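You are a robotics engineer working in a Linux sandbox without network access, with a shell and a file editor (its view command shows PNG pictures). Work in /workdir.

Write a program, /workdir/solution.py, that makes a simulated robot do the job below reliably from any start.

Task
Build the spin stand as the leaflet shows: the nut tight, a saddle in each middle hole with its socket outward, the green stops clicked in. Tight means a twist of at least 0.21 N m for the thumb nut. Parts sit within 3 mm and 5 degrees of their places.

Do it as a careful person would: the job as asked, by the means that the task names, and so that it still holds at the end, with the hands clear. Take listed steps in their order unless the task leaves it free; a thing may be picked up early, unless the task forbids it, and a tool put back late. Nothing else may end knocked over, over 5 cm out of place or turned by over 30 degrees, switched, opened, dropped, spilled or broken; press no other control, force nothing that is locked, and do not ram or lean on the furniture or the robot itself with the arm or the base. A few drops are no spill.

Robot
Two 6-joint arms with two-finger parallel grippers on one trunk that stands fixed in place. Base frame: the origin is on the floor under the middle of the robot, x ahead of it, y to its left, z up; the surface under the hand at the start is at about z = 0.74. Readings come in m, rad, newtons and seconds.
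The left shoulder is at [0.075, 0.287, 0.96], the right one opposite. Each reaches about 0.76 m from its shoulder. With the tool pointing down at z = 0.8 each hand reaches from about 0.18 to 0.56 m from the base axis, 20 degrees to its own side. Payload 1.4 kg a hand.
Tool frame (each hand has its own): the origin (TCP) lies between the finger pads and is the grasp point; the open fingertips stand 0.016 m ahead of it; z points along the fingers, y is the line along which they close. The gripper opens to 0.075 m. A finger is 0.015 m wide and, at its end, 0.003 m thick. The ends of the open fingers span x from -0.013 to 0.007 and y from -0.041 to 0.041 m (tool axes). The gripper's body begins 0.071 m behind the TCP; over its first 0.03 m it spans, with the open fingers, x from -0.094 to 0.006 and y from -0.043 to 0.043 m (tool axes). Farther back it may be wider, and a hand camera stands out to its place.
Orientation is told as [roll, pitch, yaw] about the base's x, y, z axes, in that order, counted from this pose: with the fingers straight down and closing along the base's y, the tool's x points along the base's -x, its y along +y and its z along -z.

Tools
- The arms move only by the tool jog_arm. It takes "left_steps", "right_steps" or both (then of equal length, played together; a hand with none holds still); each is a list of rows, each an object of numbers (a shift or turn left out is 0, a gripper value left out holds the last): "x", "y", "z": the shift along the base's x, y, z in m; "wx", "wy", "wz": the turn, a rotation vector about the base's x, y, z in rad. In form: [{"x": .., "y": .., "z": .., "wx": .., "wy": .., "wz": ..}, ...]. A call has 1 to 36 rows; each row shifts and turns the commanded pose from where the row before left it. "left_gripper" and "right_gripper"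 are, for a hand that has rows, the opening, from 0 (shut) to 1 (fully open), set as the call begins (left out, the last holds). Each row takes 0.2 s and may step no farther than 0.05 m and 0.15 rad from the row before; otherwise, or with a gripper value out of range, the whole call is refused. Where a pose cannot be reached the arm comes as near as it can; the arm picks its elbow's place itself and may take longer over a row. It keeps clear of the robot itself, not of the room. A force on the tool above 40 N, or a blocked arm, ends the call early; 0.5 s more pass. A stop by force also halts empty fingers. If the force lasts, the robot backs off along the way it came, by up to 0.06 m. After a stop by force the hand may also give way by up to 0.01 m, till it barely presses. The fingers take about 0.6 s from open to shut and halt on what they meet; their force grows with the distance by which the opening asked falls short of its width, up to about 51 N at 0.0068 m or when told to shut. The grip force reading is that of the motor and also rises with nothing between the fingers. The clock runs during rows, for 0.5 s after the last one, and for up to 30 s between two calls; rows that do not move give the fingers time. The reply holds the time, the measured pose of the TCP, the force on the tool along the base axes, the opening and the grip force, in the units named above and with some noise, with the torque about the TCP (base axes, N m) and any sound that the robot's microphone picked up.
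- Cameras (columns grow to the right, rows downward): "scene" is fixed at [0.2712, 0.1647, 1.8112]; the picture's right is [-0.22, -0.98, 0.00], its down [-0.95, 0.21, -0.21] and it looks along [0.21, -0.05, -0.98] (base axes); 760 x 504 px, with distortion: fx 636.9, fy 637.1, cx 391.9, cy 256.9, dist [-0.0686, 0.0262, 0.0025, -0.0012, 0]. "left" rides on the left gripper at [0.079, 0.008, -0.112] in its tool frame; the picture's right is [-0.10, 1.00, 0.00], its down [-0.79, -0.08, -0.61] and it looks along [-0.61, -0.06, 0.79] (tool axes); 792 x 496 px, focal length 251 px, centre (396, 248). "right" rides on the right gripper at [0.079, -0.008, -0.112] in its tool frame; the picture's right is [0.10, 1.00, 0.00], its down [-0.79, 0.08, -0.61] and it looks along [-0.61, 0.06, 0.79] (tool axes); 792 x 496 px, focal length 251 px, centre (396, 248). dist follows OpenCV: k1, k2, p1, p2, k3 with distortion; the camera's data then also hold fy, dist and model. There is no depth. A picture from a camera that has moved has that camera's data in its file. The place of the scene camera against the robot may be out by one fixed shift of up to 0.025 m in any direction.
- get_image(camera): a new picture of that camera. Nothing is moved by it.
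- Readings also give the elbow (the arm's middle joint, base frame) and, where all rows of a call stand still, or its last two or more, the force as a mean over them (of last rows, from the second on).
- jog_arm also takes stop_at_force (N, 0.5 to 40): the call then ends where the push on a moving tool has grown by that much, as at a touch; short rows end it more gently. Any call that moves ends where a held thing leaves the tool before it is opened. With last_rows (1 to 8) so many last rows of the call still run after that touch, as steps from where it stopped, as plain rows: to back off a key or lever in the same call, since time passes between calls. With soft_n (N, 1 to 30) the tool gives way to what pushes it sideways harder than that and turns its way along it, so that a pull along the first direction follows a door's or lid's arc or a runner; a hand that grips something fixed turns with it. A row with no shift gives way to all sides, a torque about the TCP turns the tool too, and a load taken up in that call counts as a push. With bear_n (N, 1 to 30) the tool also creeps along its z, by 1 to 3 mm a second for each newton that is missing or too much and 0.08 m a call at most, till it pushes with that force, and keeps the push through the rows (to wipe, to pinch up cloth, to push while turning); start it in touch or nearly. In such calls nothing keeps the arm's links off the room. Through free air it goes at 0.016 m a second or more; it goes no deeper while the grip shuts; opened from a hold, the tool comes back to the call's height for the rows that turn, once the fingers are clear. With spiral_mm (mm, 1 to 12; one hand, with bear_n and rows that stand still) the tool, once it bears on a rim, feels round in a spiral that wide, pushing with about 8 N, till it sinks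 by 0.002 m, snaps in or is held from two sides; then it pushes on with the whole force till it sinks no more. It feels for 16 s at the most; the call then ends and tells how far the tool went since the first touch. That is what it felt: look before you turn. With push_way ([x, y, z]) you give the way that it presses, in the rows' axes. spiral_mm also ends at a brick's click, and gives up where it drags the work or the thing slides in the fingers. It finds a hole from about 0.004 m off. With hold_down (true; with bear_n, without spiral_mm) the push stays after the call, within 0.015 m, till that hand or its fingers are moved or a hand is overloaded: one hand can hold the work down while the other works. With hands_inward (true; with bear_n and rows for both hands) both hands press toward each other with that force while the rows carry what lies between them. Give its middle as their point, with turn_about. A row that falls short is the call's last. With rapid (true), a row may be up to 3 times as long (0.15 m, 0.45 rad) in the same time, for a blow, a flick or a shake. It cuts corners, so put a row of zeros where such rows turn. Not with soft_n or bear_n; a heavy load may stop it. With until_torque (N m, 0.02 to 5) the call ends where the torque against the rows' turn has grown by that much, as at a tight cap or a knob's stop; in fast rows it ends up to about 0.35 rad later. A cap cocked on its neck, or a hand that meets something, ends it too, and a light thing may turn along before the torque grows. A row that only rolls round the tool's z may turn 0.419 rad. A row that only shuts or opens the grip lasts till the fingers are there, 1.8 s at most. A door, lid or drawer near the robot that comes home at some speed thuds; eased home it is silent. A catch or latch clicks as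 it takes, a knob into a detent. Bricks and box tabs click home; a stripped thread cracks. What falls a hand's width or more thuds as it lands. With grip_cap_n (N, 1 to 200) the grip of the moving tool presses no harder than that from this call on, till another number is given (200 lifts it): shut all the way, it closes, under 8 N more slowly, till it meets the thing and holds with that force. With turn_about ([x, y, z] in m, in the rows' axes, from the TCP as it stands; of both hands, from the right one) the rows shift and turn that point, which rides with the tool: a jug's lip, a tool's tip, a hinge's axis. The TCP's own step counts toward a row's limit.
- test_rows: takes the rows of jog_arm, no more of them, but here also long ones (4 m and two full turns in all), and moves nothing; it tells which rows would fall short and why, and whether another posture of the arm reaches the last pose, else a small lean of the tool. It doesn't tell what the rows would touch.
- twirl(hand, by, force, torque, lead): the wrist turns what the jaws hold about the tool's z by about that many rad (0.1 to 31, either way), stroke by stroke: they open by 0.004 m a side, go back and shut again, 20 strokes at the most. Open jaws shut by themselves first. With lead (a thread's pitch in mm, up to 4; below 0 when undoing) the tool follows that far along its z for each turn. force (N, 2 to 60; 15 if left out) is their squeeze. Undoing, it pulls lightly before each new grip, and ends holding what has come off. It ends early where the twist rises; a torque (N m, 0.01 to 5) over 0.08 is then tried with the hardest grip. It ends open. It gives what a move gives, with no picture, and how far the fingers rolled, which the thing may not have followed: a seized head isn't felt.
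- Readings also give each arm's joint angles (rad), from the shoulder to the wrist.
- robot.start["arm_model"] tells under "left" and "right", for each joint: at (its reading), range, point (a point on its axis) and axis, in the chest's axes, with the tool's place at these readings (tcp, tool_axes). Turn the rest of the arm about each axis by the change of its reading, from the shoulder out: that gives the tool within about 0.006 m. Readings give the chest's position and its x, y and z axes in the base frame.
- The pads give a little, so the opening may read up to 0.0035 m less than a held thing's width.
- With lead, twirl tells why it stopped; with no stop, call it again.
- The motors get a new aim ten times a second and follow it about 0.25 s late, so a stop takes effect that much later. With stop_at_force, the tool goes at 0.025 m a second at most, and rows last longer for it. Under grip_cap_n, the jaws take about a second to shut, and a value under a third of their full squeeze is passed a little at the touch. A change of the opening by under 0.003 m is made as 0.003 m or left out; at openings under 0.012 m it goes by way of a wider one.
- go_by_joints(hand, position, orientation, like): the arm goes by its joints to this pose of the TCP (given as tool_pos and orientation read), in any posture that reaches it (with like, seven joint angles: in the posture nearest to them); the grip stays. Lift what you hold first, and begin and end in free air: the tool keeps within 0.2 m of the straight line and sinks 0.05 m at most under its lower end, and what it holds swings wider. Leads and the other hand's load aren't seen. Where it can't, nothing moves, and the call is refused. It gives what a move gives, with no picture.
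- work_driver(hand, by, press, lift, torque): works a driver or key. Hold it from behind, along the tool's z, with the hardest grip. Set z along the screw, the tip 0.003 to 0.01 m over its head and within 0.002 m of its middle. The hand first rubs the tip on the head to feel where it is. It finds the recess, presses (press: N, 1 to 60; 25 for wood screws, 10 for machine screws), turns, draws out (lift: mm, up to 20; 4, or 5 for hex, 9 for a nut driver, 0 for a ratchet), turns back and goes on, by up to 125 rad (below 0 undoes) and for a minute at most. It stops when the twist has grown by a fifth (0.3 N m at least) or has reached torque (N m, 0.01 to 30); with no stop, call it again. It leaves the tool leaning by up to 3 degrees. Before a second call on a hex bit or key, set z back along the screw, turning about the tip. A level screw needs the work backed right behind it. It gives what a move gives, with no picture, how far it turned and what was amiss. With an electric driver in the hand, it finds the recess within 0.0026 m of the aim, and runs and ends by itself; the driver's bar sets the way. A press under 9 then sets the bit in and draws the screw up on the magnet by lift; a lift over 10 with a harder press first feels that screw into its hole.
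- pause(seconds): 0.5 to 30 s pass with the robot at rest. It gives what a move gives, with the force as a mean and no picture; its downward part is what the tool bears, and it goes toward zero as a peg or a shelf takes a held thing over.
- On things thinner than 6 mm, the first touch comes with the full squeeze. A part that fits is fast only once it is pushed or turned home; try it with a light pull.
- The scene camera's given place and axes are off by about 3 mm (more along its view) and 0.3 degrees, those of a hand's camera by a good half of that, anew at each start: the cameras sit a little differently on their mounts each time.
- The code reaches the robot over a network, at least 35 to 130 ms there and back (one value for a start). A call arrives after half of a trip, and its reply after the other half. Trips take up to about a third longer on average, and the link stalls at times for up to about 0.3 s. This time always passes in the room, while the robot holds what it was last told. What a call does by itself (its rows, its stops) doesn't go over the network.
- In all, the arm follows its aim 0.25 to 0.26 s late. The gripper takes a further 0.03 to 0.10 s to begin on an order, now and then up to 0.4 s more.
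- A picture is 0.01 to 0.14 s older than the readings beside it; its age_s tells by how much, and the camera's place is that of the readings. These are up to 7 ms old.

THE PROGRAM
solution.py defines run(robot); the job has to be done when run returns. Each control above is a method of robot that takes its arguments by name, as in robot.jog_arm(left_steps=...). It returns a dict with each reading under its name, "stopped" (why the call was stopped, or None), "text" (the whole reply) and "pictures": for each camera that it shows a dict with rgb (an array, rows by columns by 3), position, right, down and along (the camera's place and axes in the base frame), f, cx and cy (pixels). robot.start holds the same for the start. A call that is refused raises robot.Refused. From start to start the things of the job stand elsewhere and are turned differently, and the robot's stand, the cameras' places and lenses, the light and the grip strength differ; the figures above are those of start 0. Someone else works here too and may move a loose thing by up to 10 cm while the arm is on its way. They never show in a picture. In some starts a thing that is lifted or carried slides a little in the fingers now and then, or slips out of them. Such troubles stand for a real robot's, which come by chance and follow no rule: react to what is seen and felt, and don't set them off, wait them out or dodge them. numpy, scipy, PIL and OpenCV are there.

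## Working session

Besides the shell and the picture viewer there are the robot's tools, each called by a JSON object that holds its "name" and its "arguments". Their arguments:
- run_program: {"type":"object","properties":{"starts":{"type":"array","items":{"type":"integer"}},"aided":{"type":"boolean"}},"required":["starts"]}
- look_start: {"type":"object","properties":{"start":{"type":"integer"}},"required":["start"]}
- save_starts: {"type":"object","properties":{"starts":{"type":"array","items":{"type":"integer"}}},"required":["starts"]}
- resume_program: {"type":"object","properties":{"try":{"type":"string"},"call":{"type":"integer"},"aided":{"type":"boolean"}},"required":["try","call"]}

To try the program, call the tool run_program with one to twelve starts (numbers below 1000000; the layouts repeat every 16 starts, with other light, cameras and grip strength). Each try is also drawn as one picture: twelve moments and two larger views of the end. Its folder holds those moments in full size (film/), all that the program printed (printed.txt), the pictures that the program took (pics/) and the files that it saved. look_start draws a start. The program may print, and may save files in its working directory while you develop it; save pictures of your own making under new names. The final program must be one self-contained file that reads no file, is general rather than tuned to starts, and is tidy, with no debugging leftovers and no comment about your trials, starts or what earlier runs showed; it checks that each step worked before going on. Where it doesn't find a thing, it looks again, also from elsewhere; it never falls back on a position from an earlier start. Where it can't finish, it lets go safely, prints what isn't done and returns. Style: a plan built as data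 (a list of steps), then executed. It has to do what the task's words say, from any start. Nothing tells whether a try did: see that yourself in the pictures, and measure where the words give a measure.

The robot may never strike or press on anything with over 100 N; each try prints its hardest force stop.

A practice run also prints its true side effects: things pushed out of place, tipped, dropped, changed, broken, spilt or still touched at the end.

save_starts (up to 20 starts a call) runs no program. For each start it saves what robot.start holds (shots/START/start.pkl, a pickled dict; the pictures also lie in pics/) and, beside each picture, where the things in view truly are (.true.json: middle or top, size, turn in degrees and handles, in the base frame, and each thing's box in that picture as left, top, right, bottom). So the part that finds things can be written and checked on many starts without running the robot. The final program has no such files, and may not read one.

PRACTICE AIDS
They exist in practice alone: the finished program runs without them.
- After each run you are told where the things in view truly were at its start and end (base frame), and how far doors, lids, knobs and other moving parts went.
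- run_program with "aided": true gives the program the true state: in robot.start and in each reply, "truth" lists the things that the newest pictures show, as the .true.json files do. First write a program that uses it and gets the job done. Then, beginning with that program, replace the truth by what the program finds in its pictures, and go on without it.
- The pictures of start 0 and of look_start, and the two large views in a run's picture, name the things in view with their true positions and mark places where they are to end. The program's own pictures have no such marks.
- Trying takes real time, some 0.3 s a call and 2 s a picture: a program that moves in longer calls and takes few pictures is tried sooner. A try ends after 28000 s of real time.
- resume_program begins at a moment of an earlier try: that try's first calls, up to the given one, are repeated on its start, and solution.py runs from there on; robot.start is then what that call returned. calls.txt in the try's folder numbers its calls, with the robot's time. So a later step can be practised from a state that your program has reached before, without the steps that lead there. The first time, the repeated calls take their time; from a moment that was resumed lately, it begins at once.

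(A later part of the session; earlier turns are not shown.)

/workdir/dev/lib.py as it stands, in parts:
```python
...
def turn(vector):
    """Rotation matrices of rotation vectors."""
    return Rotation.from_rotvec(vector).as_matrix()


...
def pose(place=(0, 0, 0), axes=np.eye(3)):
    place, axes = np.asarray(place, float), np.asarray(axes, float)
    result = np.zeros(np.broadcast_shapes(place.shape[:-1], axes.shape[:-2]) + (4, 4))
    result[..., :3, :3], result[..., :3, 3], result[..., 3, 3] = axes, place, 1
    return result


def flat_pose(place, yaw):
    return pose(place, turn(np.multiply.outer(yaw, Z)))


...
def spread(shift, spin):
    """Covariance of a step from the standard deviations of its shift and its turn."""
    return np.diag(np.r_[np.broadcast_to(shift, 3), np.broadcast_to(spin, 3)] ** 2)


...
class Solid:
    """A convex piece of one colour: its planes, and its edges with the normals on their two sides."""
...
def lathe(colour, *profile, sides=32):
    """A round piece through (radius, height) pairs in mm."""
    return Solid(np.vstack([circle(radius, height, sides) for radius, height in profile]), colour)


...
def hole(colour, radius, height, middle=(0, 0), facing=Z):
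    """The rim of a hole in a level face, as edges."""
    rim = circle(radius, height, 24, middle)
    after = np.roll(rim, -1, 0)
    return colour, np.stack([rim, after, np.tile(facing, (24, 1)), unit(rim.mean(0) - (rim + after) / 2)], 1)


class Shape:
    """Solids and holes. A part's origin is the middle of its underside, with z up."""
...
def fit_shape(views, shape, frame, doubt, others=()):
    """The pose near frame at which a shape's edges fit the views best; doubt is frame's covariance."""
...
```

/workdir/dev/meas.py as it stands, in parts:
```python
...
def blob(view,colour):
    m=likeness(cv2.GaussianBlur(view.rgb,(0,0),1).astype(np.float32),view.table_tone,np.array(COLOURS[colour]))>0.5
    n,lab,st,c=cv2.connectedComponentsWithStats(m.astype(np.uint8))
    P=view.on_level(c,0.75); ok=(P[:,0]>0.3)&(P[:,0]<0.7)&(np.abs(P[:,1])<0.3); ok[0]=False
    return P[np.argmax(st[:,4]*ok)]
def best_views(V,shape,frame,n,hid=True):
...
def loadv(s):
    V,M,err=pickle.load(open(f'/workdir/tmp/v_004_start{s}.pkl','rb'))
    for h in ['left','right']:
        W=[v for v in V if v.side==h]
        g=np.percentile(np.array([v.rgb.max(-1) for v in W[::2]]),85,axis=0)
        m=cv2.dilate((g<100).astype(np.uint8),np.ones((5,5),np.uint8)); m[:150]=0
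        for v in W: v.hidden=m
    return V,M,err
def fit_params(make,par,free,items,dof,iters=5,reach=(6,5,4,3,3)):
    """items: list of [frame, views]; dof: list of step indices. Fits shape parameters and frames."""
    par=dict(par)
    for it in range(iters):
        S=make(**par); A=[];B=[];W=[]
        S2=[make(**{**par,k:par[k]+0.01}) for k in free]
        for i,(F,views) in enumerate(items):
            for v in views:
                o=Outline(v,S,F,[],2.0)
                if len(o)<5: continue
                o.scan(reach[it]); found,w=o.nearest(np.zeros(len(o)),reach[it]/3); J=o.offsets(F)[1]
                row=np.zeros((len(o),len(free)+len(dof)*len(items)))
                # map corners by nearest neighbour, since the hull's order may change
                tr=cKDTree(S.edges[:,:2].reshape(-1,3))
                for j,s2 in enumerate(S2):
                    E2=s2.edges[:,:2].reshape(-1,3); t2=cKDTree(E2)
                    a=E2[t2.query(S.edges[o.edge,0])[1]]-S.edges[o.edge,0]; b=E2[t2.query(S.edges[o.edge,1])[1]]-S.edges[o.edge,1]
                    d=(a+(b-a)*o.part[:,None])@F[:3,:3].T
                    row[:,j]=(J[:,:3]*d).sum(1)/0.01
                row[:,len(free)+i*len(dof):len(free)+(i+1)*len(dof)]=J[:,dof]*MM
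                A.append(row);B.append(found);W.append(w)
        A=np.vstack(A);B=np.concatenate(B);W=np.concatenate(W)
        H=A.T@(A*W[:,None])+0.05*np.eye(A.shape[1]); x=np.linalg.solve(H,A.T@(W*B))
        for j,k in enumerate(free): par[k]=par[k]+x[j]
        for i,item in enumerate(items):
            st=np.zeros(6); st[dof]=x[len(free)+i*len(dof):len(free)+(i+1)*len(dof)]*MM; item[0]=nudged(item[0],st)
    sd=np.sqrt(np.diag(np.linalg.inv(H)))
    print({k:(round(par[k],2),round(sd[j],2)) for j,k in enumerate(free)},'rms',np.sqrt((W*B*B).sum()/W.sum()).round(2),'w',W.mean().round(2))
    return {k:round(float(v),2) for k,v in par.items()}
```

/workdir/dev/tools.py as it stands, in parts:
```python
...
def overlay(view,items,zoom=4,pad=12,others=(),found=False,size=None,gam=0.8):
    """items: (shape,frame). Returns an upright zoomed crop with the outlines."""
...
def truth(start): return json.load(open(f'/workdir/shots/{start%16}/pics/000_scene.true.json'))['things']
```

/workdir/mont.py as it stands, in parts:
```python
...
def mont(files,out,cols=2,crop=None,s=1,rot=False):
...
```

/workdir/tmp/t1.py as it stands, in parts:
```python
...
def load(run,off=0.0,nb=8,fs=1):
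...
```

View /workdir/tmp/a.png

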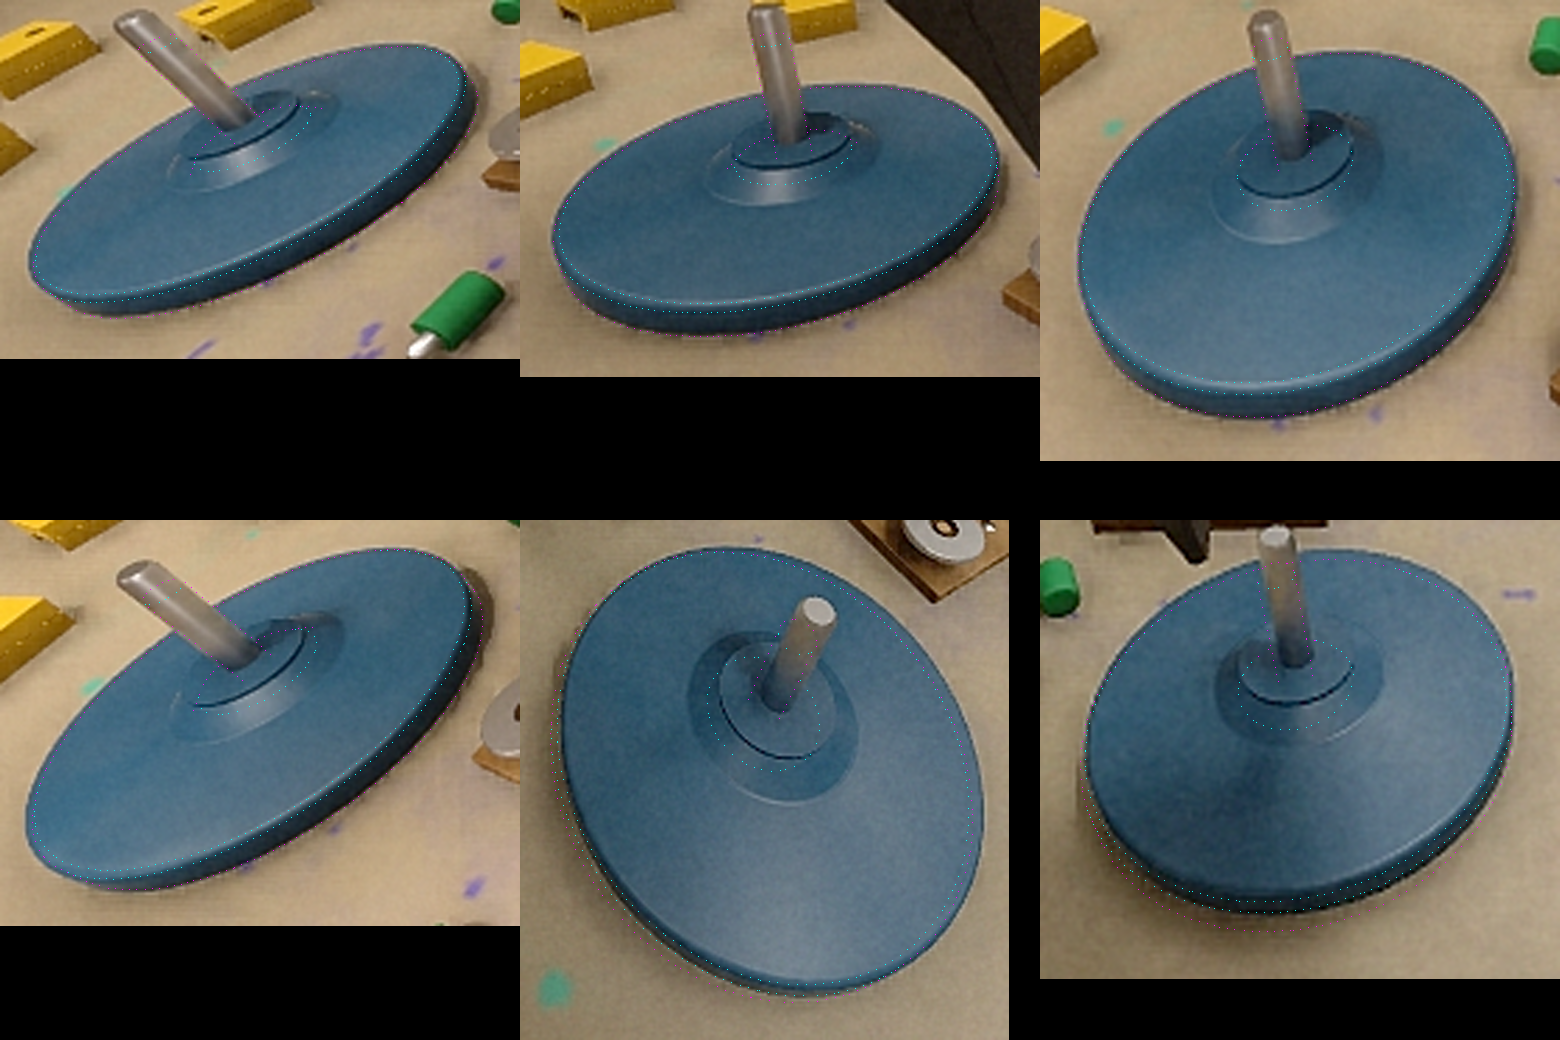

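```bash
cd /workdir && cat > tmp/t2.py <<'E'
import sys; sys.path.insert(0,'/workdir/dev')
from meas import *
def mk(R=74,h=12,rb=27,hb0=14,rb2=18,hb=22,rp=6,hp=80,c=3):
    return Shape([lathe('blue',(R,0),(R,h-c),(R-0.134*c,h-0.5*c),(R-0.5*c,h-0.134*c),(R-c,h),sides=64),lathe('blue',(rb,hb0),(rb2,hb)),lathe('steel',(rp,hb),(rp,hp-1),(rp-1,hp),sides=20)])
for s in [2,0,1,12]:
    V,M,err=loadv(s)
    S=mk(); p=blob(V[0],'blue'); p[2]=TABLE; F=pose(p)
    W=best_views(V,S,F,16)
    f=fit_shape(W,S,F,spread((5*MM,5*MM,0),0)); print(f.frame[:3,3],f.quality,f.points)
    items=[[f.frame,W]]
    par=fit_params(mk,dict(R=74,h=12,rb=27,hb0=14,rb2=18,hb=22,rp=6,hp=80),['R','h','rb','hb0','rb2','hb','rp','hp'],items,[0,1],8,(8,8,6,5,4,3,3,3)); print(items[0][0][:3,3])
    if s==2: mont([overlay(v,[(mk(**par),items[0][0])],size=520) for v in W[:6]],'/workdir/tmp/a.png',3)
E
python3 tmp/t2.py
```

```text
[0.4627 0.1604 0.74  ] 0.3874590770331554 4467
{'R': (np.float64(73.87), np.float64(0.04)), 'h': (np.float64(16.3), np.float64(0.07)), 'rb': (np.float64(27.44), np.float64(2.76)), 'hb0': (np.float64(15.25), np.float64(3.67)), 'rb2': (np.float64(19.02), np.float64(0.12)), 'hb': (np.float64(26.87), np.float64(0.19)), 'rp': (np.float64(5.93), np.float64(0.05)), 'hp': (np.float64(83.44), np.float64(0.13))} rms 0.4 w 0.53
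[0.4624 0.1602 0.74  ]
[0.4557 0.0585 0.74  ] 0.30123131505501194 4916
{'R': (np.float64(73.96), np.float64(0.04)), 'h': (np.float64(15.8), np.float64(0.07)), 'rb': (np.float64(26.38), np.float64(2.38)), 'hb0': (np.float64(14.26), np.float64(3.87)), 'rb2': (np.float64(19.2), np.float64(0.14)), 'hb': (np.float64(26.78), np.float64(0.2)), 'rp': (np.float64(5.96), np.float64(0.04)), 'hp': (np.float64(83.39), np.float64(0.12))} rms 0.42 w 0.44
[0.4552 0.0582 0.74  ]
[0.4616 0.1589 0.74  ] 0.3336252471523899 4997
{'R': (np.float64(74.33), np.float64(0.03)), 'h': (np.float64(15.32), np.float64(0.07)), 'rb': (np.float64(30.06), np.float64(0.09)), 'hb0': (np.float64(19.5), np.float64(0.17)), 'rb2': (np.float64(20.72), np.float64(0.08)), 'hb': (np.float64(28.2), np.float64(0.11)), 'rp': (np.float64(5.94), np.float64(0.04)), 'hp': (np.float64(83.2), np.float64(0.12))} rms 0.43 w 0.43
[0.4612 0.1577 0.74  ]
[0.5093 0.015  0.74  ] 0.30097018297853867 5166
{'R': (np.float64(74.25), np.float64(0.03)), 'h': (np.float64(16.29), np.float64(0.06)), 'rb': (np.float64(29.61), np.float64(0.11)), 'hb0': (np.float64(18.76), np.float64(0.2)), 'rb2': (np.float64(20.61), np.float64(0.07)), 'hb': (np.float64(28.58), np.float64(0.11)), 'rp': (np.float64(6.05), np.float64(0.04)), 'hp': (np.float64(84.08), np.float64(0.11))} rms 0.42 w 0.44
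[0.5092 0.015  0.74  ]
```

View /workdir/tmp/a.png

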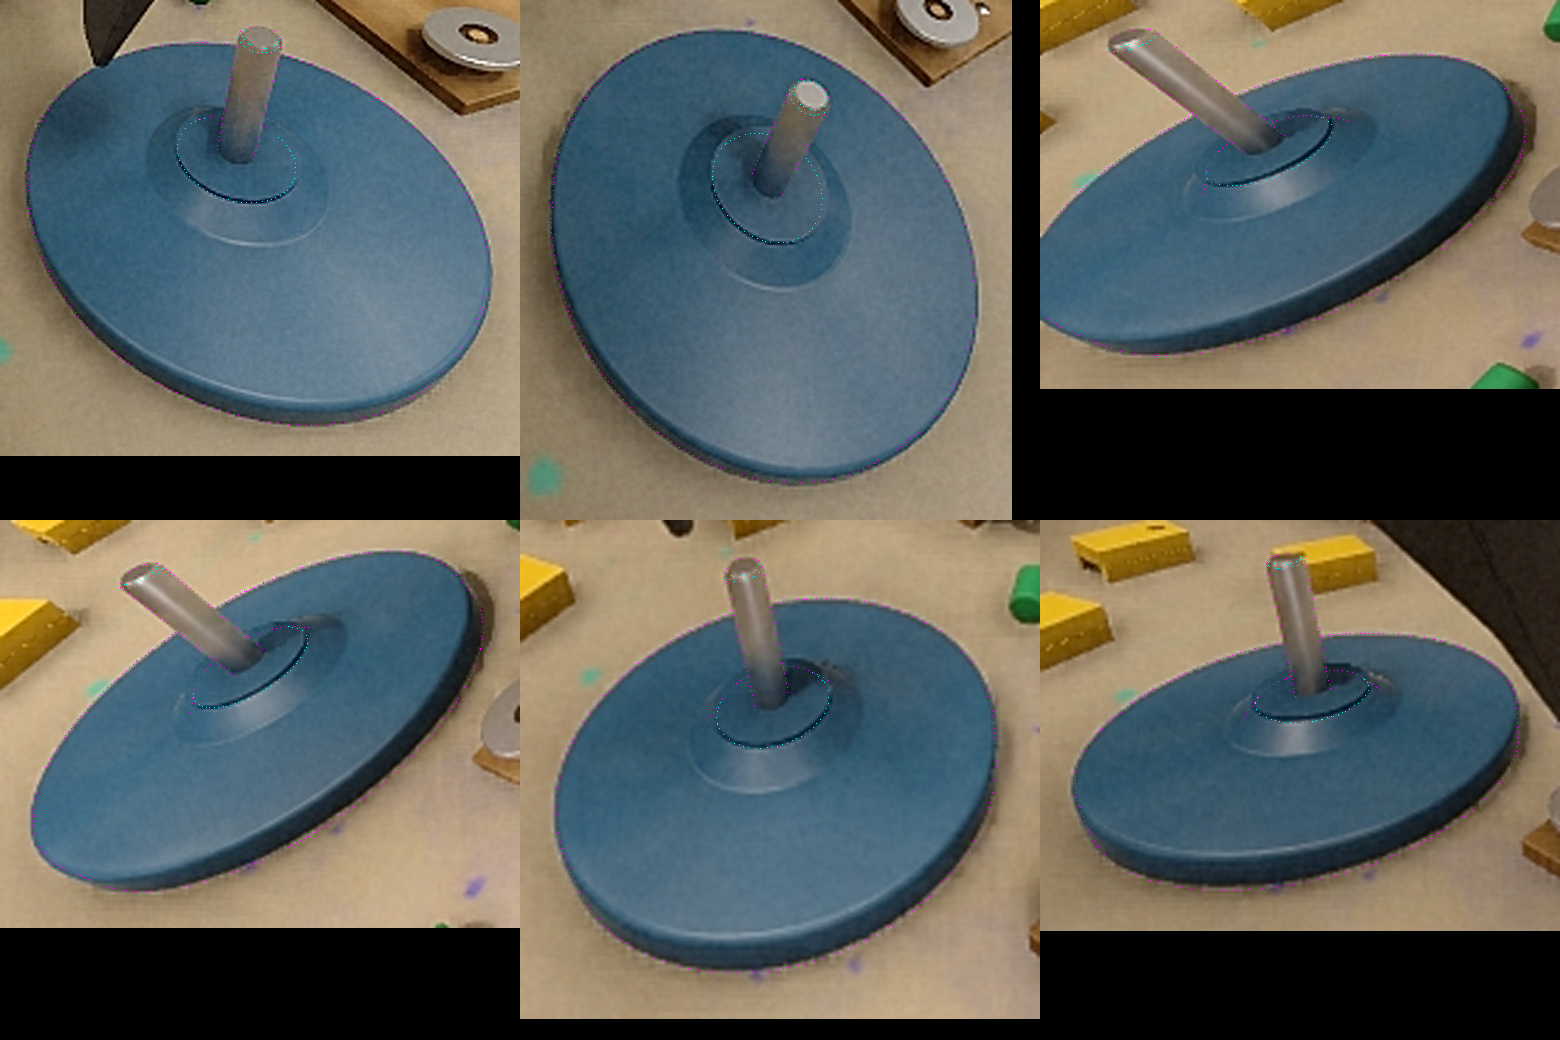

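```bash
cd /workdir && sed -i "s/(round(par\[k\],2),round(sd\[j\],2))/f'{par[k]:.2f}~{sd[j]:.2f}'/" dev/meas.py && cat > tmp/t2.py <<'E'
import sys; sys.path.insert(0,'/workdir/dev')
from meas import *
def mk(R=75,z0=1.5,h=16,rb=30,hb0=19,rb2=20,hb=28,rp=6,hp=84,c=3,ch=1):
    return Shape([lathe('blue',(R,z0),(R,h-c),(R-0.134*c,h-0.5*c),(R-0.5*c,h-0.134*c),(R-c,h),sides=64),lathe('steel',(rp,hb),(rp,hp-ch),(rp-ch,hp),sides=20)])
def ring(R=18,r=6.5,h=4,col='steel'): return Shape([lathe(col,(R,0),(R,h))],[hole(col,r,h)])
def sad(L=22,Wd=16,h=19,sx=12,sr=4): return Shape([box('yellow',(-L,L),(-Wd,Wd),(0,h))],[hole('yellow',sr,h,(sx,0))])
def nut(R=16,r=4,h=13): return Shape([lathe('black',(R,0),(R,h),sides=12)],[hole('black',r,h)])
def peg(R=8,a=10,b=30,r=4,t=2): return Shape([lathe('green',(R,a),(R,b),sides=24),lathe('steel',(r-t,0),(r,t),(r,a),sides=16)])
G={}
for s in [2,0,1,12]:
    V,M,err=loadv(s); T=truth(s)
    S=mk(); p=blob(V[0],'blue'); p[2]=TABLE; F=pose(p)
    W=best_views(V,S,F,16)
    f=fit_shape(W,S,F,spread((5*MM,5*MM,0),0)); items=[[f.frame,W]]
    par=fit_params(mk,dict(R=75,z0=1.5,h=16,rp=6,hp=84,c=3,ch=1),['R','z0','h','c','rp','hp','ch'],items,[0,1],5); B=items[0][0]
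    r1=max([t['centre'] for t in T if t['name']=='bearing ring'],key=lambda c:c[1]); off=B[:3,3]-np.r_[r1[0]-0.015,r1[1]+0.125,TABLE]
    ims=[]; pairs=[]
    for name,make,par,free,dof in [('bearing ring',ring,dict(R=18,r=6.5,h=4),['R','r','h'],[0,1,2]),('clamp disc',lambda **k: ring(col='white',**k),dict(R=20,r=4.5,h=4),['R','r','h'],[0,1,2]),('ball cage',lambda **k: ring(col='brass',**k),dict(R=18,r=6.5,h=4),['R','r','h'],[0,1,2]),
        ('yellow saddle',sad,dict(L=22,Wd=16,h=19,sx=12,sr=4),['L','Wd','h','sx','sr'],[0,1,5]),('thumb nut',nut,dict(R=16,r=4,h=13),['R','r','h'],[0,1,5]),('green stop peg',peg,dict(R=8,a=10,b=30,r=4,t=2),['R','b','r','t','a'],[0,1,5])]:
        S=make(**par); items=[]
        for t in T:
            if t['name']!=name: continue
            c=np.array(t['centre'])+off; c[2]=t['foot_top_z'][0]; best=None
            for flip in ([0,180] if name in('yellow saddle','green stop peg') else [0]):
                F=flat_pose(c,(t['yaw']+flip)*DEG)
                if 'peg' in name: F=F@pose((-0.015,0,0.008),turn(Y*np.pi/2))
                W=best_views(V,S,F,8)
                f=fit_shape(W,S,F,spread((4*MM,4*MM,0),(0,0,0.1 if 5 in dof else 0)))
                if best is None or f.quality>best[0].quality: best=(f,W,flip)
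            items.append([best[0].frame,best[1]]); 
            if 'peg' not in name: pairs.append(np.r_[t['centre'][:2],best[0].frame[:2,3]])
        print(s,name,end=' '); par=fit_params(make,par,free,items,dof,5,(4,4,3,3,3)); 
        if 2 in dof: print('   z',[round(i[0][2,3],4) for i in items])
        ims+=[overlay(v,[(make(**par),items[0][0])],size=390,pad=6) for v in items[0][1][:2]]
    pairs=np.array(pairs); a=pairs[:,0]+1j*pairs[:,1]; b=pairs[:,2]+1j*pairs[:,3]; k=np.polyfit(a,b,1); print('scale',abs(k[0]),np.angle(k[0]),'res',(np.abs(np.polyval(k,a)-b)*1000).round(1),'base',np.round(((B[0,3]+1j*B[1,3])-k[1])/k[0]-(r1[0]+1j*r1[1]),4)); G[s]=k
    if s==2: mont(ims,'/workdir/tmp/a.png',4)
pickle.dump(G,open('/workdir/tmp/gauge.pkl','wb'))
E
python3 tmp/t2.py
```

```text
{'R': '74.76~0.05', 'z0': '2.56~0.10', 'h': '14.72~0.22', 'c': '1.63~0.40', 'rp': '5.90~0.05', 'hp': '84.03~0.14', 'ch': '1.54~0.15'} rms 0.19 w 0.75
2 bearing ring {'R': '17.51~0.04', 'r': '6.42~0.06', 'h': '4.57~0.14'} rms 0.29 w 0.52
   z [np.float64(0.7577), np.float64(0.7573)]
2 clamp disc {'R': '19.90~0.05', 'r': '4.10~0.13', 'h': '3.42~0.15'} rms 0.23 w 0.61
   z [np.float64(0.7582)]
2 ball cage {'R': '18.10~0.07', 'r': '6.25~0.15', 'h': '1.56~0.26'} rms 0.34 w 0.43
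   z [np.float64(0.7603)]
2 yellow saddle {'L': '21.82~0.03', 'Wd': '15.91~0.02', 'h': '18.66~0.06', 'sx': '12.99~0.10', 'sr': '4.13~0.07'} rms 0.21 w 0.64
2 thumb nut {'R': '15.76~0.04', 'r': '4.24~0.11', 'h': '12.80~0.09'} rms 0.27 w 0.52
2 green stop peg {'R': '7.99~0.03', 'b': '29.35~0.15', 'r': '3.56~0.08', 't': '1.35~0.17', 'a': '8.19~0.14'} rms 0.26 w 0.64
scale 0.9994016131729797 0.004853085579752526 res [0.2 0.1 0.1 0.1 0.5 0.5 0.3 0.2 0.2] base (-0.0251+0.1252j)
{'R': '74.59~0.05', 'z0': '2.80~0.10', 'h': '14.49~0.20', 'c': '1.66~0.37', 'rp': '5.96~0.04', 'hp': '84.12~0.11', 'ch': '1.68~0.12'} rms 0.23 w 0.64
0 bearing ring {'R': '17.52~0.04', 'r': '6.19~0.07', 'h': '4.52~0.15'} rms 0.37 w 0.42
   z [np.float64(0.7577), np.float64(0.7578)]
0 clamp disc {'R': '20.11~0.07', 'r': '4.00~0.16', 'h': '3.64~0.17'} rms 0.34 w 0.47
   z [np.float64(0.7582)]
0 ball cage {'R': '18.02~0.06', 'r': '6.24~0.12', 'h': '1.87~0.22'} rms 0.45 w 0.32
   z [np.float64(0.76)]
0 yellow saddle {'L': '21.82~0.03', 'Wd': '15.91~0.02', 'h': '18.63~0.05', 'sx': '12.87~0.10', 'sr': '3.75~0.07'} rms 0.3 w 0.49
0 thumb nut {'R': '15.57~0.05', 'r': '3.83~0.14', 'h': '12.46~0.09'} rms 0.31 w 0.49
0 green stop peg {'R': '7.77~0.03', 'b': '29.03~0.21', 'r': '3.48~0.10', 't': '1.42~0.26', 'a': '8.16~0.21'} rms 0.34 w 0.52
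scale 1.0002266850064718 -0.0009147529439810299 res [0.3 0.1 0.2 0.3 0.6 0.3 0.5 0.2 0.5] base (-0.0253+0.1251j)
{'R': '74.57~0.04', 'z0': '2.42~0.08', 'h': '13.94~0.18', 'c': '0.46~0.34', 'rp': '5.99~0.04', 'hp': '84.12~0.13', 'ch': '1.72~0.13'} rms 0.21 w 0.71
1 bearing ring {'R': '17.46~0.04', 'r': '6.32~0.06', 'h': '4.61~0.12'} rms 0.35 w 0.45
   z [np.float64(0.7578), np.float64(0.7578)]
1 clamp disc {'R': '20.03~0.04', 'r': '4.08~0.11', 'h': '3.59~0.13'} rms 0.27 w 0.57
   z [np.float64(0.7582)]
1 ball cage {'R': '18.19~0.06', 'r': '6.55~0.14', 'h': '0.57~0.20'} rms 0.39 w 0.38
   z [np.float64(0.7608)]
1 yellow saddle {'L': '21.83~0.05', 'Wd': '15.84~0.03', 'h': '18.56~0.06', 'sx': '13.01~0.17', 'sr': '3.81~0.11'} rms 0.29 w 0.47
1 thumb nut {'R': '15.71~0.07', 'r': '3.94~0.17', 'h': '11.97~0.17'} rms 0.31 w 0.42
1 green stop peg {'R': '7.81~0.03', 'b': '29.18~0.28', 'r': '3.05~0.14', 't': '1.06~0.36', 'a': '8.27~0.29'} rms 0.33 w 0.52
scale 0.9997292221344933 -0.005075329866099325 res [0.5 0.4 0.2 0.2 0.4 0.3 0.2 0.5 0.7] base (-0.025+0.1251j)
{'R': '75.06~0.04', 'z0': '2.51~0.09', 'h': '14.64~0.20', 'c': '1.48~0.37', 'rp': '6.04~0.04', 'hp': '84.59~0.12', 'ch': '1.58~0.13'} rms 0.21 w 0.71
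12 bearing ring {'R': '17.57~0.04', 'r': '6.43~0.07', 'h': '4.60~0.12'} rms 0.28 w 0.52
   z [np.float64(0.7577), np.float64(0.7576)]
12 clamp disc {'R': '20.07~0.06', 'r': '4.09~0.15', 'h': '3.41~0.18'} rms 0.2 w 0.63
   z [np.float64(0.7585)]
12 ball cage {'R': '18.20~0.06', 'r': '6.42~0.12', 'h': '3.18~0.39'} rms 0.35 w 0.39
   z [np.float64(0.7588)]
12 yellow saddle {'L': '22.00~0.03', 'Wd': '15.95~0.02', 'h': '18.81~0.05', 'sx': '13.03~0.10', 'sr': '3.94~0.06'} rms 0.27 w 0.55
12 thumb nut {'R': '15.94~0.06', 'r': '4.24~0.14', 'h': '12.16~0.16'} rms 0.28 w 0.47
12 green stop peg {'R': '7.93~0.03', 'b': '29.34~0.15', 'r': '3.57~0.07', 't': '1.39~0.18', 'a': '8.21~0.15'} rms 0.27 w 0.61
scale 1.0048935936977712 0.0026762509276737853 res [0.4 0.3 0.1 0.5 0.3 0.1 0.5 0.2 0.6] base (-0.025+0.1251j)
```

View /workdir/tmp/a.png

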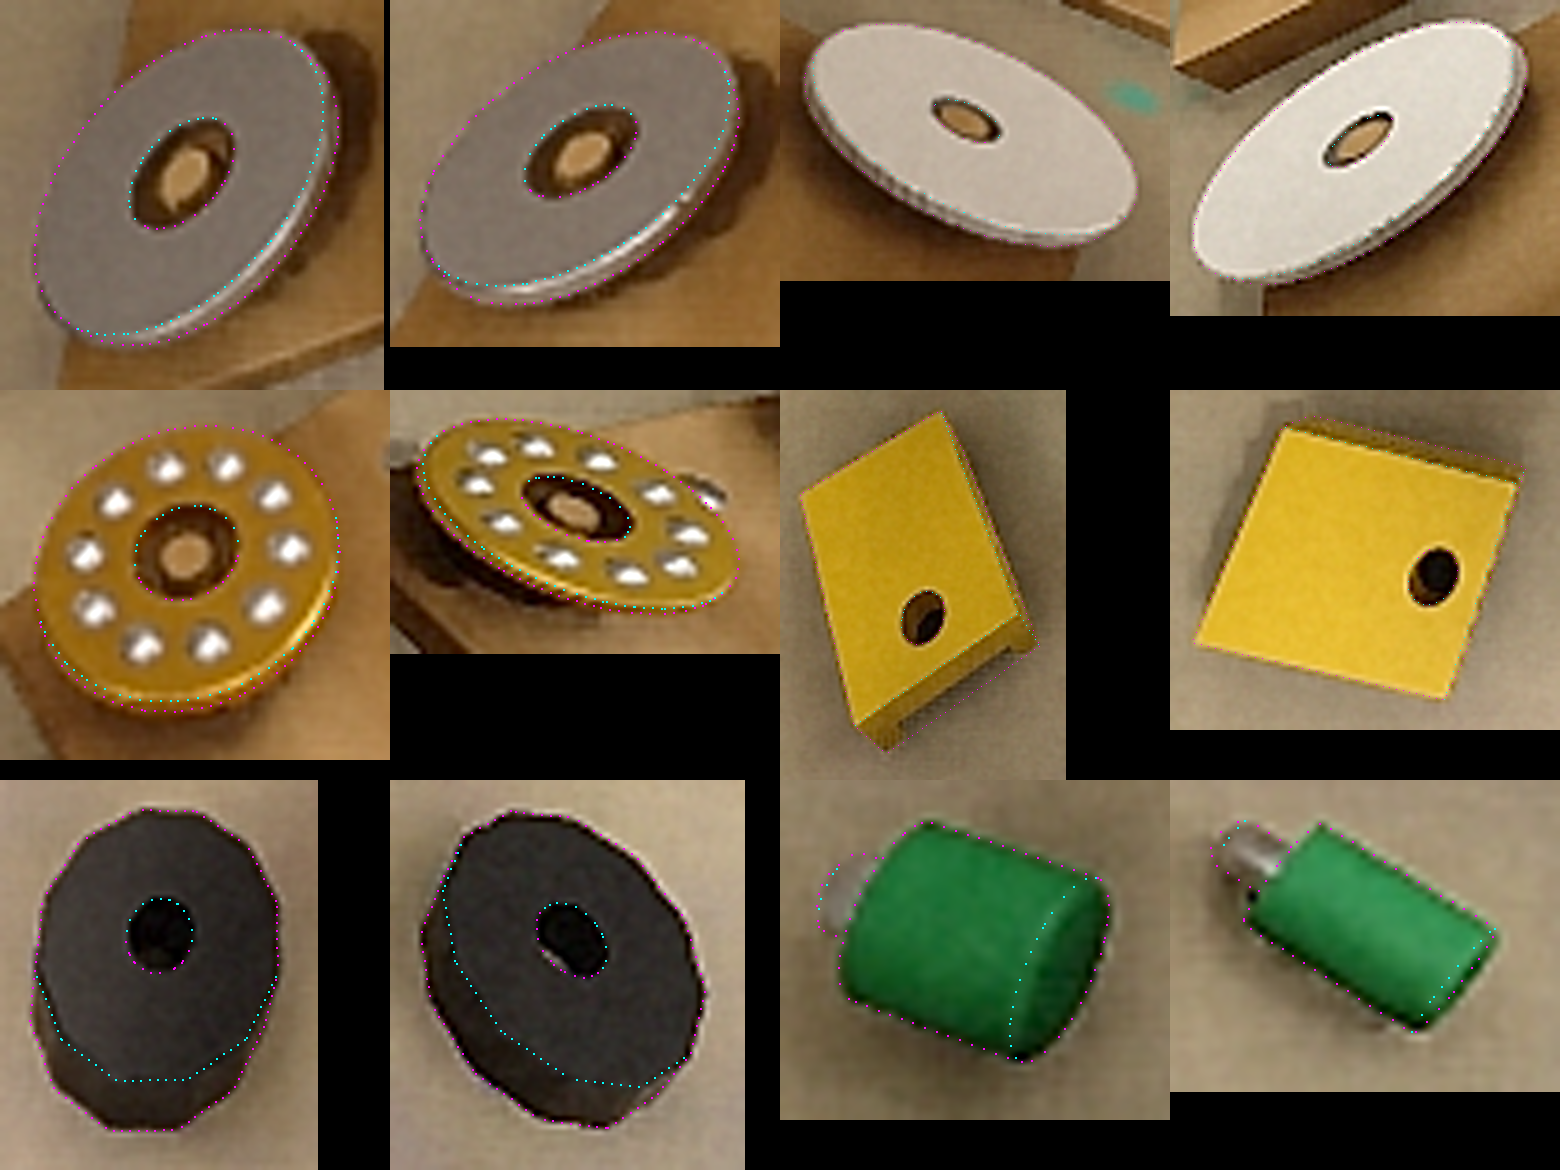

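```bash
cd /workdir && cat > tmp/t3.py <<'E'
import sys; sys.path.insert(0,'/workdir/dev')
from meas import *
G=pickle.load(open('/workdir/tmp/gauge.pkl','rb'))
def at(s,t):
    z=np.polyval(G[s],t['centre'][0]+1j*t['centre'][1]); return flat_pose((z.real,z.imag,t['foot_top_z'][0]),t['yaw']*DEG+np.angle(G[s][0]))
def hub(rs=18,hf0=44,hf=50,R=28,hl=57,w=11.5,w2=13.5,ro=25,rp=4,hp=77):
    lugs=[]
    for k in range(4):
        c=np.array([[w,w,hf],[ro,w,hf],[w,ro,hf],[w2,w2,hl],[ro-2,w2,hl],[w2,ro-2,hl]])*MM
        lugs.append(Solid(c@turn(Z*k*np.pi/2).T,'red'))
    return Shape([lathe('red',(rs,0),(rs,hf0)),lathe('red',(R,hf0),(R,hf)),lathe('steel',(rp,hf),(rp,hp),sides=16)]+lugs)
if __name__=='__main__':
  ims=[]
  for s in [2,12,1]:
    V,M,err=loadv(s); t=[t for t in truth(s) if t['name']=='red hub'][0]; F=at(s,t); S=hub()
    W=best_views(V,S,F,4)
    ims+=[overlay(v,[(S,F)],size=390,pad=6,gam=0.7) for v in W]
  mont(ims,'/workdir/tmp/a.png',4)
E
python3 tmp/t3.py
```

```text
(no output)
```

View /workdir/tmp/a.png

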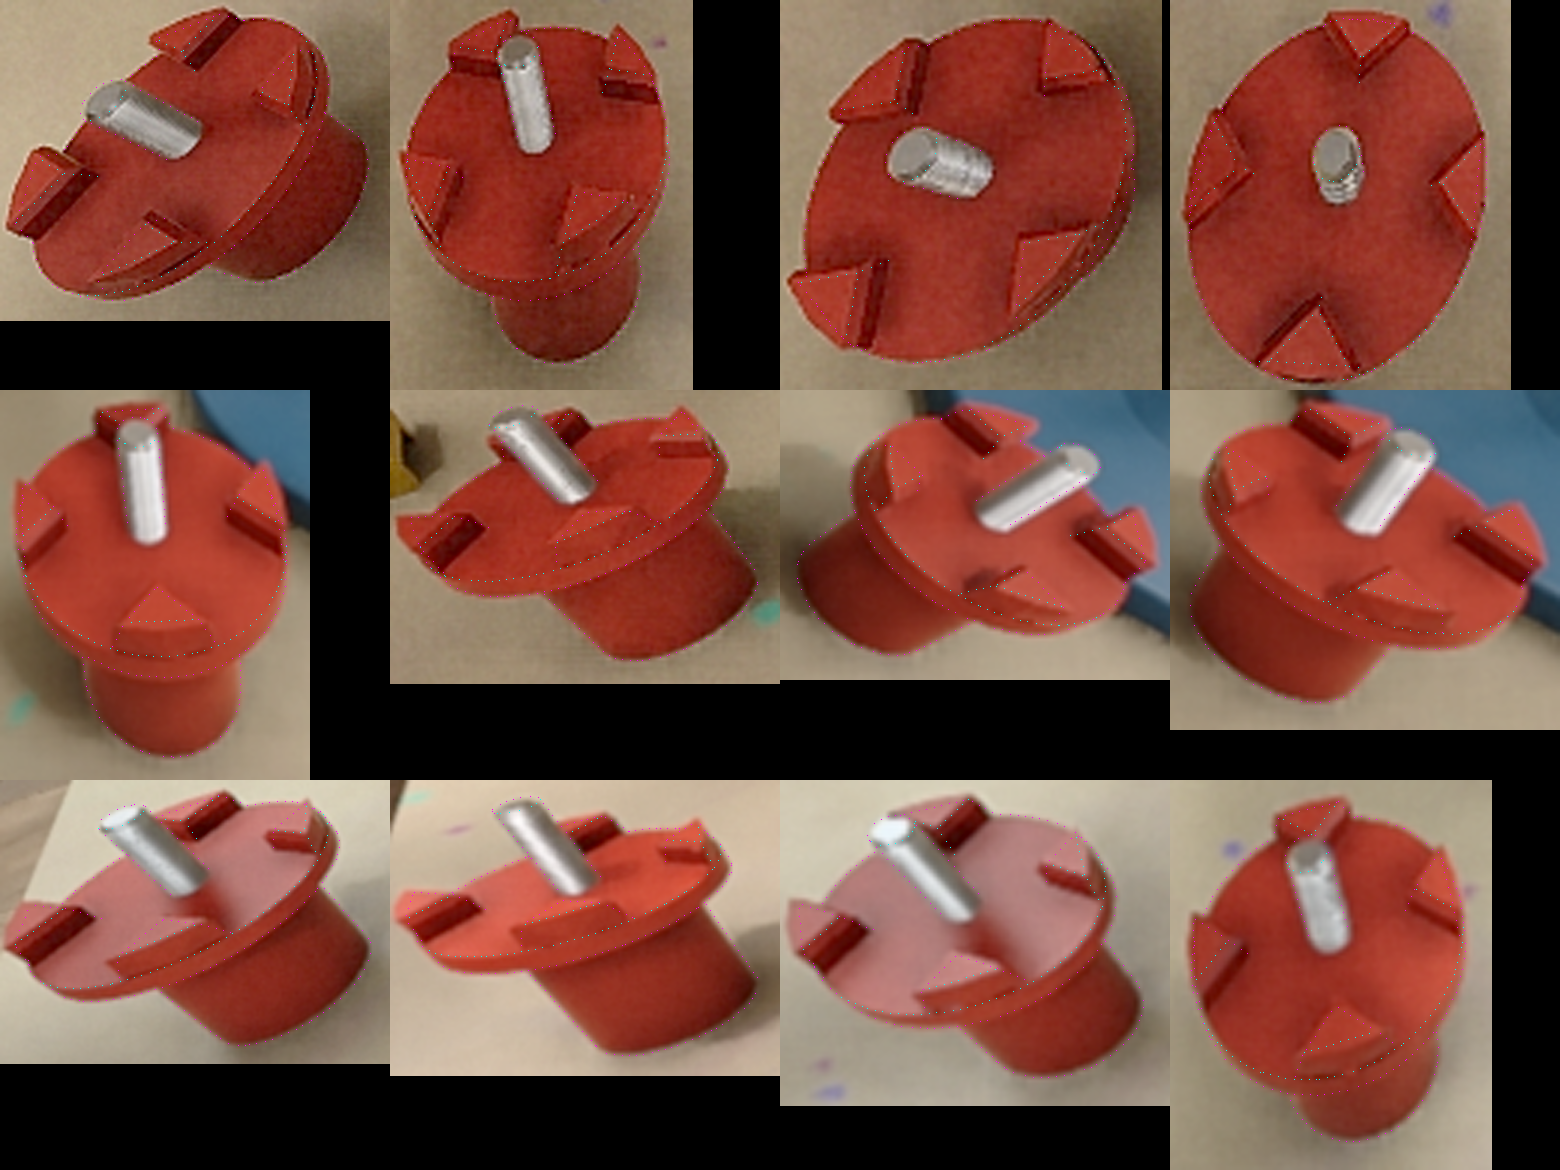

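```bash
cd /workdir && cat > tmp/t4.py <<'E'
import sys; sys.path.insert(0,'/workdir/dev'); sys.path.insert(0,'/workdir/tmp')
from meas import *
from t3 import at
COLOURS['red']=[(0.25, 3.5), (-0.4, 0.8), (-3.5, 0.3)]
def hub(rs=18,hf0=44,hf=50,R=28,hl=57,w=11.5,c=1.5,rp=4,hp=77,ch=1):
    lugs=[]
    def sector(w,z): 
        o=np.sqrt(R*R-w*w); return [[w,w,z],[o,w,z],[R*.7071,R*.7071,z],[w,o,z]]
    for k in range(4):
        cc=np.array(sector(w,hf)+sector(w,hl-c)+sector(w+c,hl))*MM
        lugs.append(Solid(cc@turn(Z*k*np.pi/2).T,'red'))
    return Shape([lathe('red',(rs,0),(rs,hf0)),lathe('red',(R,hf0),(R,hf),sides=48),lathe('steel',(rp,hf),(rp,hp-ch),(rp-ch,hp),sides=16)]+lugs)
def bar(col,L=150,w=11,h=10,n=11.2,d=5,a=60,b=90,c=120,r=4,r0=4.3):
    up=col=='steel'
    return Shape([box(col,(-L,-n),(-w,w),(0,h)),box(col,(n,L),(-w,w),(0,h)),box(col,(-n,n),(-w,w),(0,d) if up else (d,h))],
      [hole(col,r,h,(k*x,0)) for k in (-1,1) for x in (a,b,c)]+[hole(col,r0,d if up else h)])
ims=[]
for s in [2,12,1,0]:
    V,M,err=loadv(s); t=[t for t in truth(s) if t['name']=='red hub'][0]; F=at(s,t); S=hub()
    W=best_views(V,S,F,10); items=[[F,W]]
    par=fit_params(hub,dict(rs=18,hf0=44,hf=50,R=28,hl=57,w=11.5,c=1.5,rp=4,hp=77,ch=1),['rs','hf0','hf','R','hl','w','c','rp','hp','ch'],items,[0,1,5],5,(4,3,3,3,3))
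    for name,col in (('silver arm','steel'),('black arm','black')):
        t=[t for t in truth(s) if t['name']==name][0]; F=at(s,t); F[2,3]=t['centre'][2]-0.005; S=bar(col)
        W=best_views(V,S,F,12); f=fit_shape(W,S,F,spread(1*MM,(0.04,0.003,0.01))); print(name,t['tilt'],f.quality,end=' ')
        items=[[f.frame,W]]; mk=lambda **k: bar(col,**k)
        par=fit_params(mk,dict(L=150,w=11,h=10,n=11.2,d=5,a=60,b=90,c=120,r=4,r0=4.3),['L','w','h','n','d','a','b','c','r','r0'],items,[0,1,2,3,4,5],5,(5,4,3,3,3))
        if s in (2,12): ims+=[overlay(v,[(mk(**par),items[0][0])],size=780,pad=6,gam=0.7)[:380] for v in W[:2]]
mont(ims,'/workdir/tmp/a.png',2)
E
python3 tmp/t4.py
```

```text
{'rs': '17.73~0.06', 'hf0': '43.88~0.13', 'hf': '49.99~0.09', 'R': '27.83~0.03', 'hl': '57.77~0.08', 'w': '11.63~0.05', 'c': '1.60~0.07', 'rp': '3.86~0.06', 'hp': '76.88~0.19', 'ch': '1.01~0.19'} rms 0.28 w 0.51
silver arm 0 0.5811381559561618 {'L': '150.04~0.18', 'w': '11.01~0.08', 'h': '9.97~0.11', 'n': '11.72~0.16', 'd': '4.94~0.21', 'a': '63.53~0.66', 'b': '93.23~0.69', 'c': '123.23~0.64', 'r': '2.72~0.49', 'r0': '4.14~0.29'} rms 0.19 w 0.37
black arm 4 0.7311309449537953 {'L': '150.03~0.17', 'w': '10.76~0.09', 'h': '9.87~0.10', 'n': '11.44~0.24', 'd': '5.37~0.27', 'a': '61.11~0.56', 'b': '91.16~0.57', 'c': '121.36~0.56', 'r': '4.87~0.33', 'r0': '4.15~0.38'} rms 0.2 w 0.54
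{'rs': '17.60~0.06', 'hf0': '44.12~0.13', 'hf': '50.10~0.10', 'R': '27.94~0.04', 'hl': '58.07~0.07', 'w': '11.62~0.06', 'c': '1.69~0.07', 'rp': '4.06~0.06', 'hp': '77.33~0.16', 'ch': '1.15~0.16'} rms 0.33 w 0.38
silver arm 0 0.49596268898903983 {'L': '150.71~0.19', 'w': '11.16~0.09', 'h': '10.15~0.12', 'n': '11.59~0.27', 'd': '5.39~0.29', 'a': '65.97~0.93', 'b': '95.98~1.22', 'c': '126.16~0.75', 'r': '0.68~0.39', 'r0': '3.96~0.40'} rms 0.19 w 0.35
black arm 0 0.693247921781059 {'L': '150.46~0.14', 'w': '10.89~0.07', 'h': '9.66~0.10', 'n': '11.74~0.23', 'd': '5.11~0.21', 'a': '61.20~0.51', 'b': '91.38~0.51', 'c': '121.53~0.48', 'r': '5.19~0.34', 'r0': '4.20~0.32'} rms 0.21 w 0.51
{'rs': '17.48~0.06', 'hf0': '43.95~0.13', 'hf': '49.72~0.09', 'R': '27.69~0.04', 'hl': '57.63~0.08', 'w': '11.67~0.06', 'c': '1.61~0.08', 'rp': '3.88~0.07', 'hp': '77.00~0.17', 'ch': '0.97~0.18'} rms 0.35 w 0.45
silver arm 0 0.45086382821319493 {'L': '150.37~0.36', 'w': '11.14~0.12', 'h': '10.16~0.15', 'n': '11.77~0.31', 'd': '5.55~0.32', 'a': '65.91~1.02', 'b': '96.20~1.10', 'c': '126.24~0.93', 'r': '0.34~0.46', 'r0': '3.92~0.43'} rms 0.22 w 0.29
black arm 0 0.6166199047293156 {'L': '149.53~0.12', 'w': '10.80~0.06', 'h': '9.13~0.11', 'n': '11.72~0.27', 'd': '4.80~0.25', 'a': '62.61~0.65', 'b': '92.44~0.65', 'c': '122.32~0.65', 'r': '3.69~0.47', 'r0': '4.24~0.30'} rms 0.25 w 0.46
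{'rs': '17.23~0.09', 'hf0': '43.67~0.18', 'hf': '49.62~0.14', 'R': '27.47~0.06', 'hl': '57.43~0.12', 'w': '11.83~0.10', 'c': '1.68~0.14', 'rp': '3.77~0.13', 'hp': '77.01~0.31', 'ch': '0.89~0.40'} rms 0.39 w 0.35
silver arm 4 0.40395193405497887 {'L': '150.05~0.23', 'w': '11.15~0.09', 'h': '10.08~0.16', 'n': '11.70~0.25', 'd': '5.08~0.27', 'a': '61.37~0.69', 'b': '91.50~0.67', 'c': '121.34~0.65', 'r': '4.93~0.47', 'r0': '3.84~0.33'} rms 0.3 w 0.24
black arm 0 0.5443836690374829 {'L': '149.72~0.11', 'w': '10.81~0.06', 'h': '9.09~0.12', 'n': '11.84~0.24', 'd': '5.04~0.32', 'a': '61.72~0.46', 'b': '91.68~0.42', 'c': '121.63~0.37', 'r': '4.54~0.23', 'r0': '4.38~0.34'} rms 0.28 w 0.4
```

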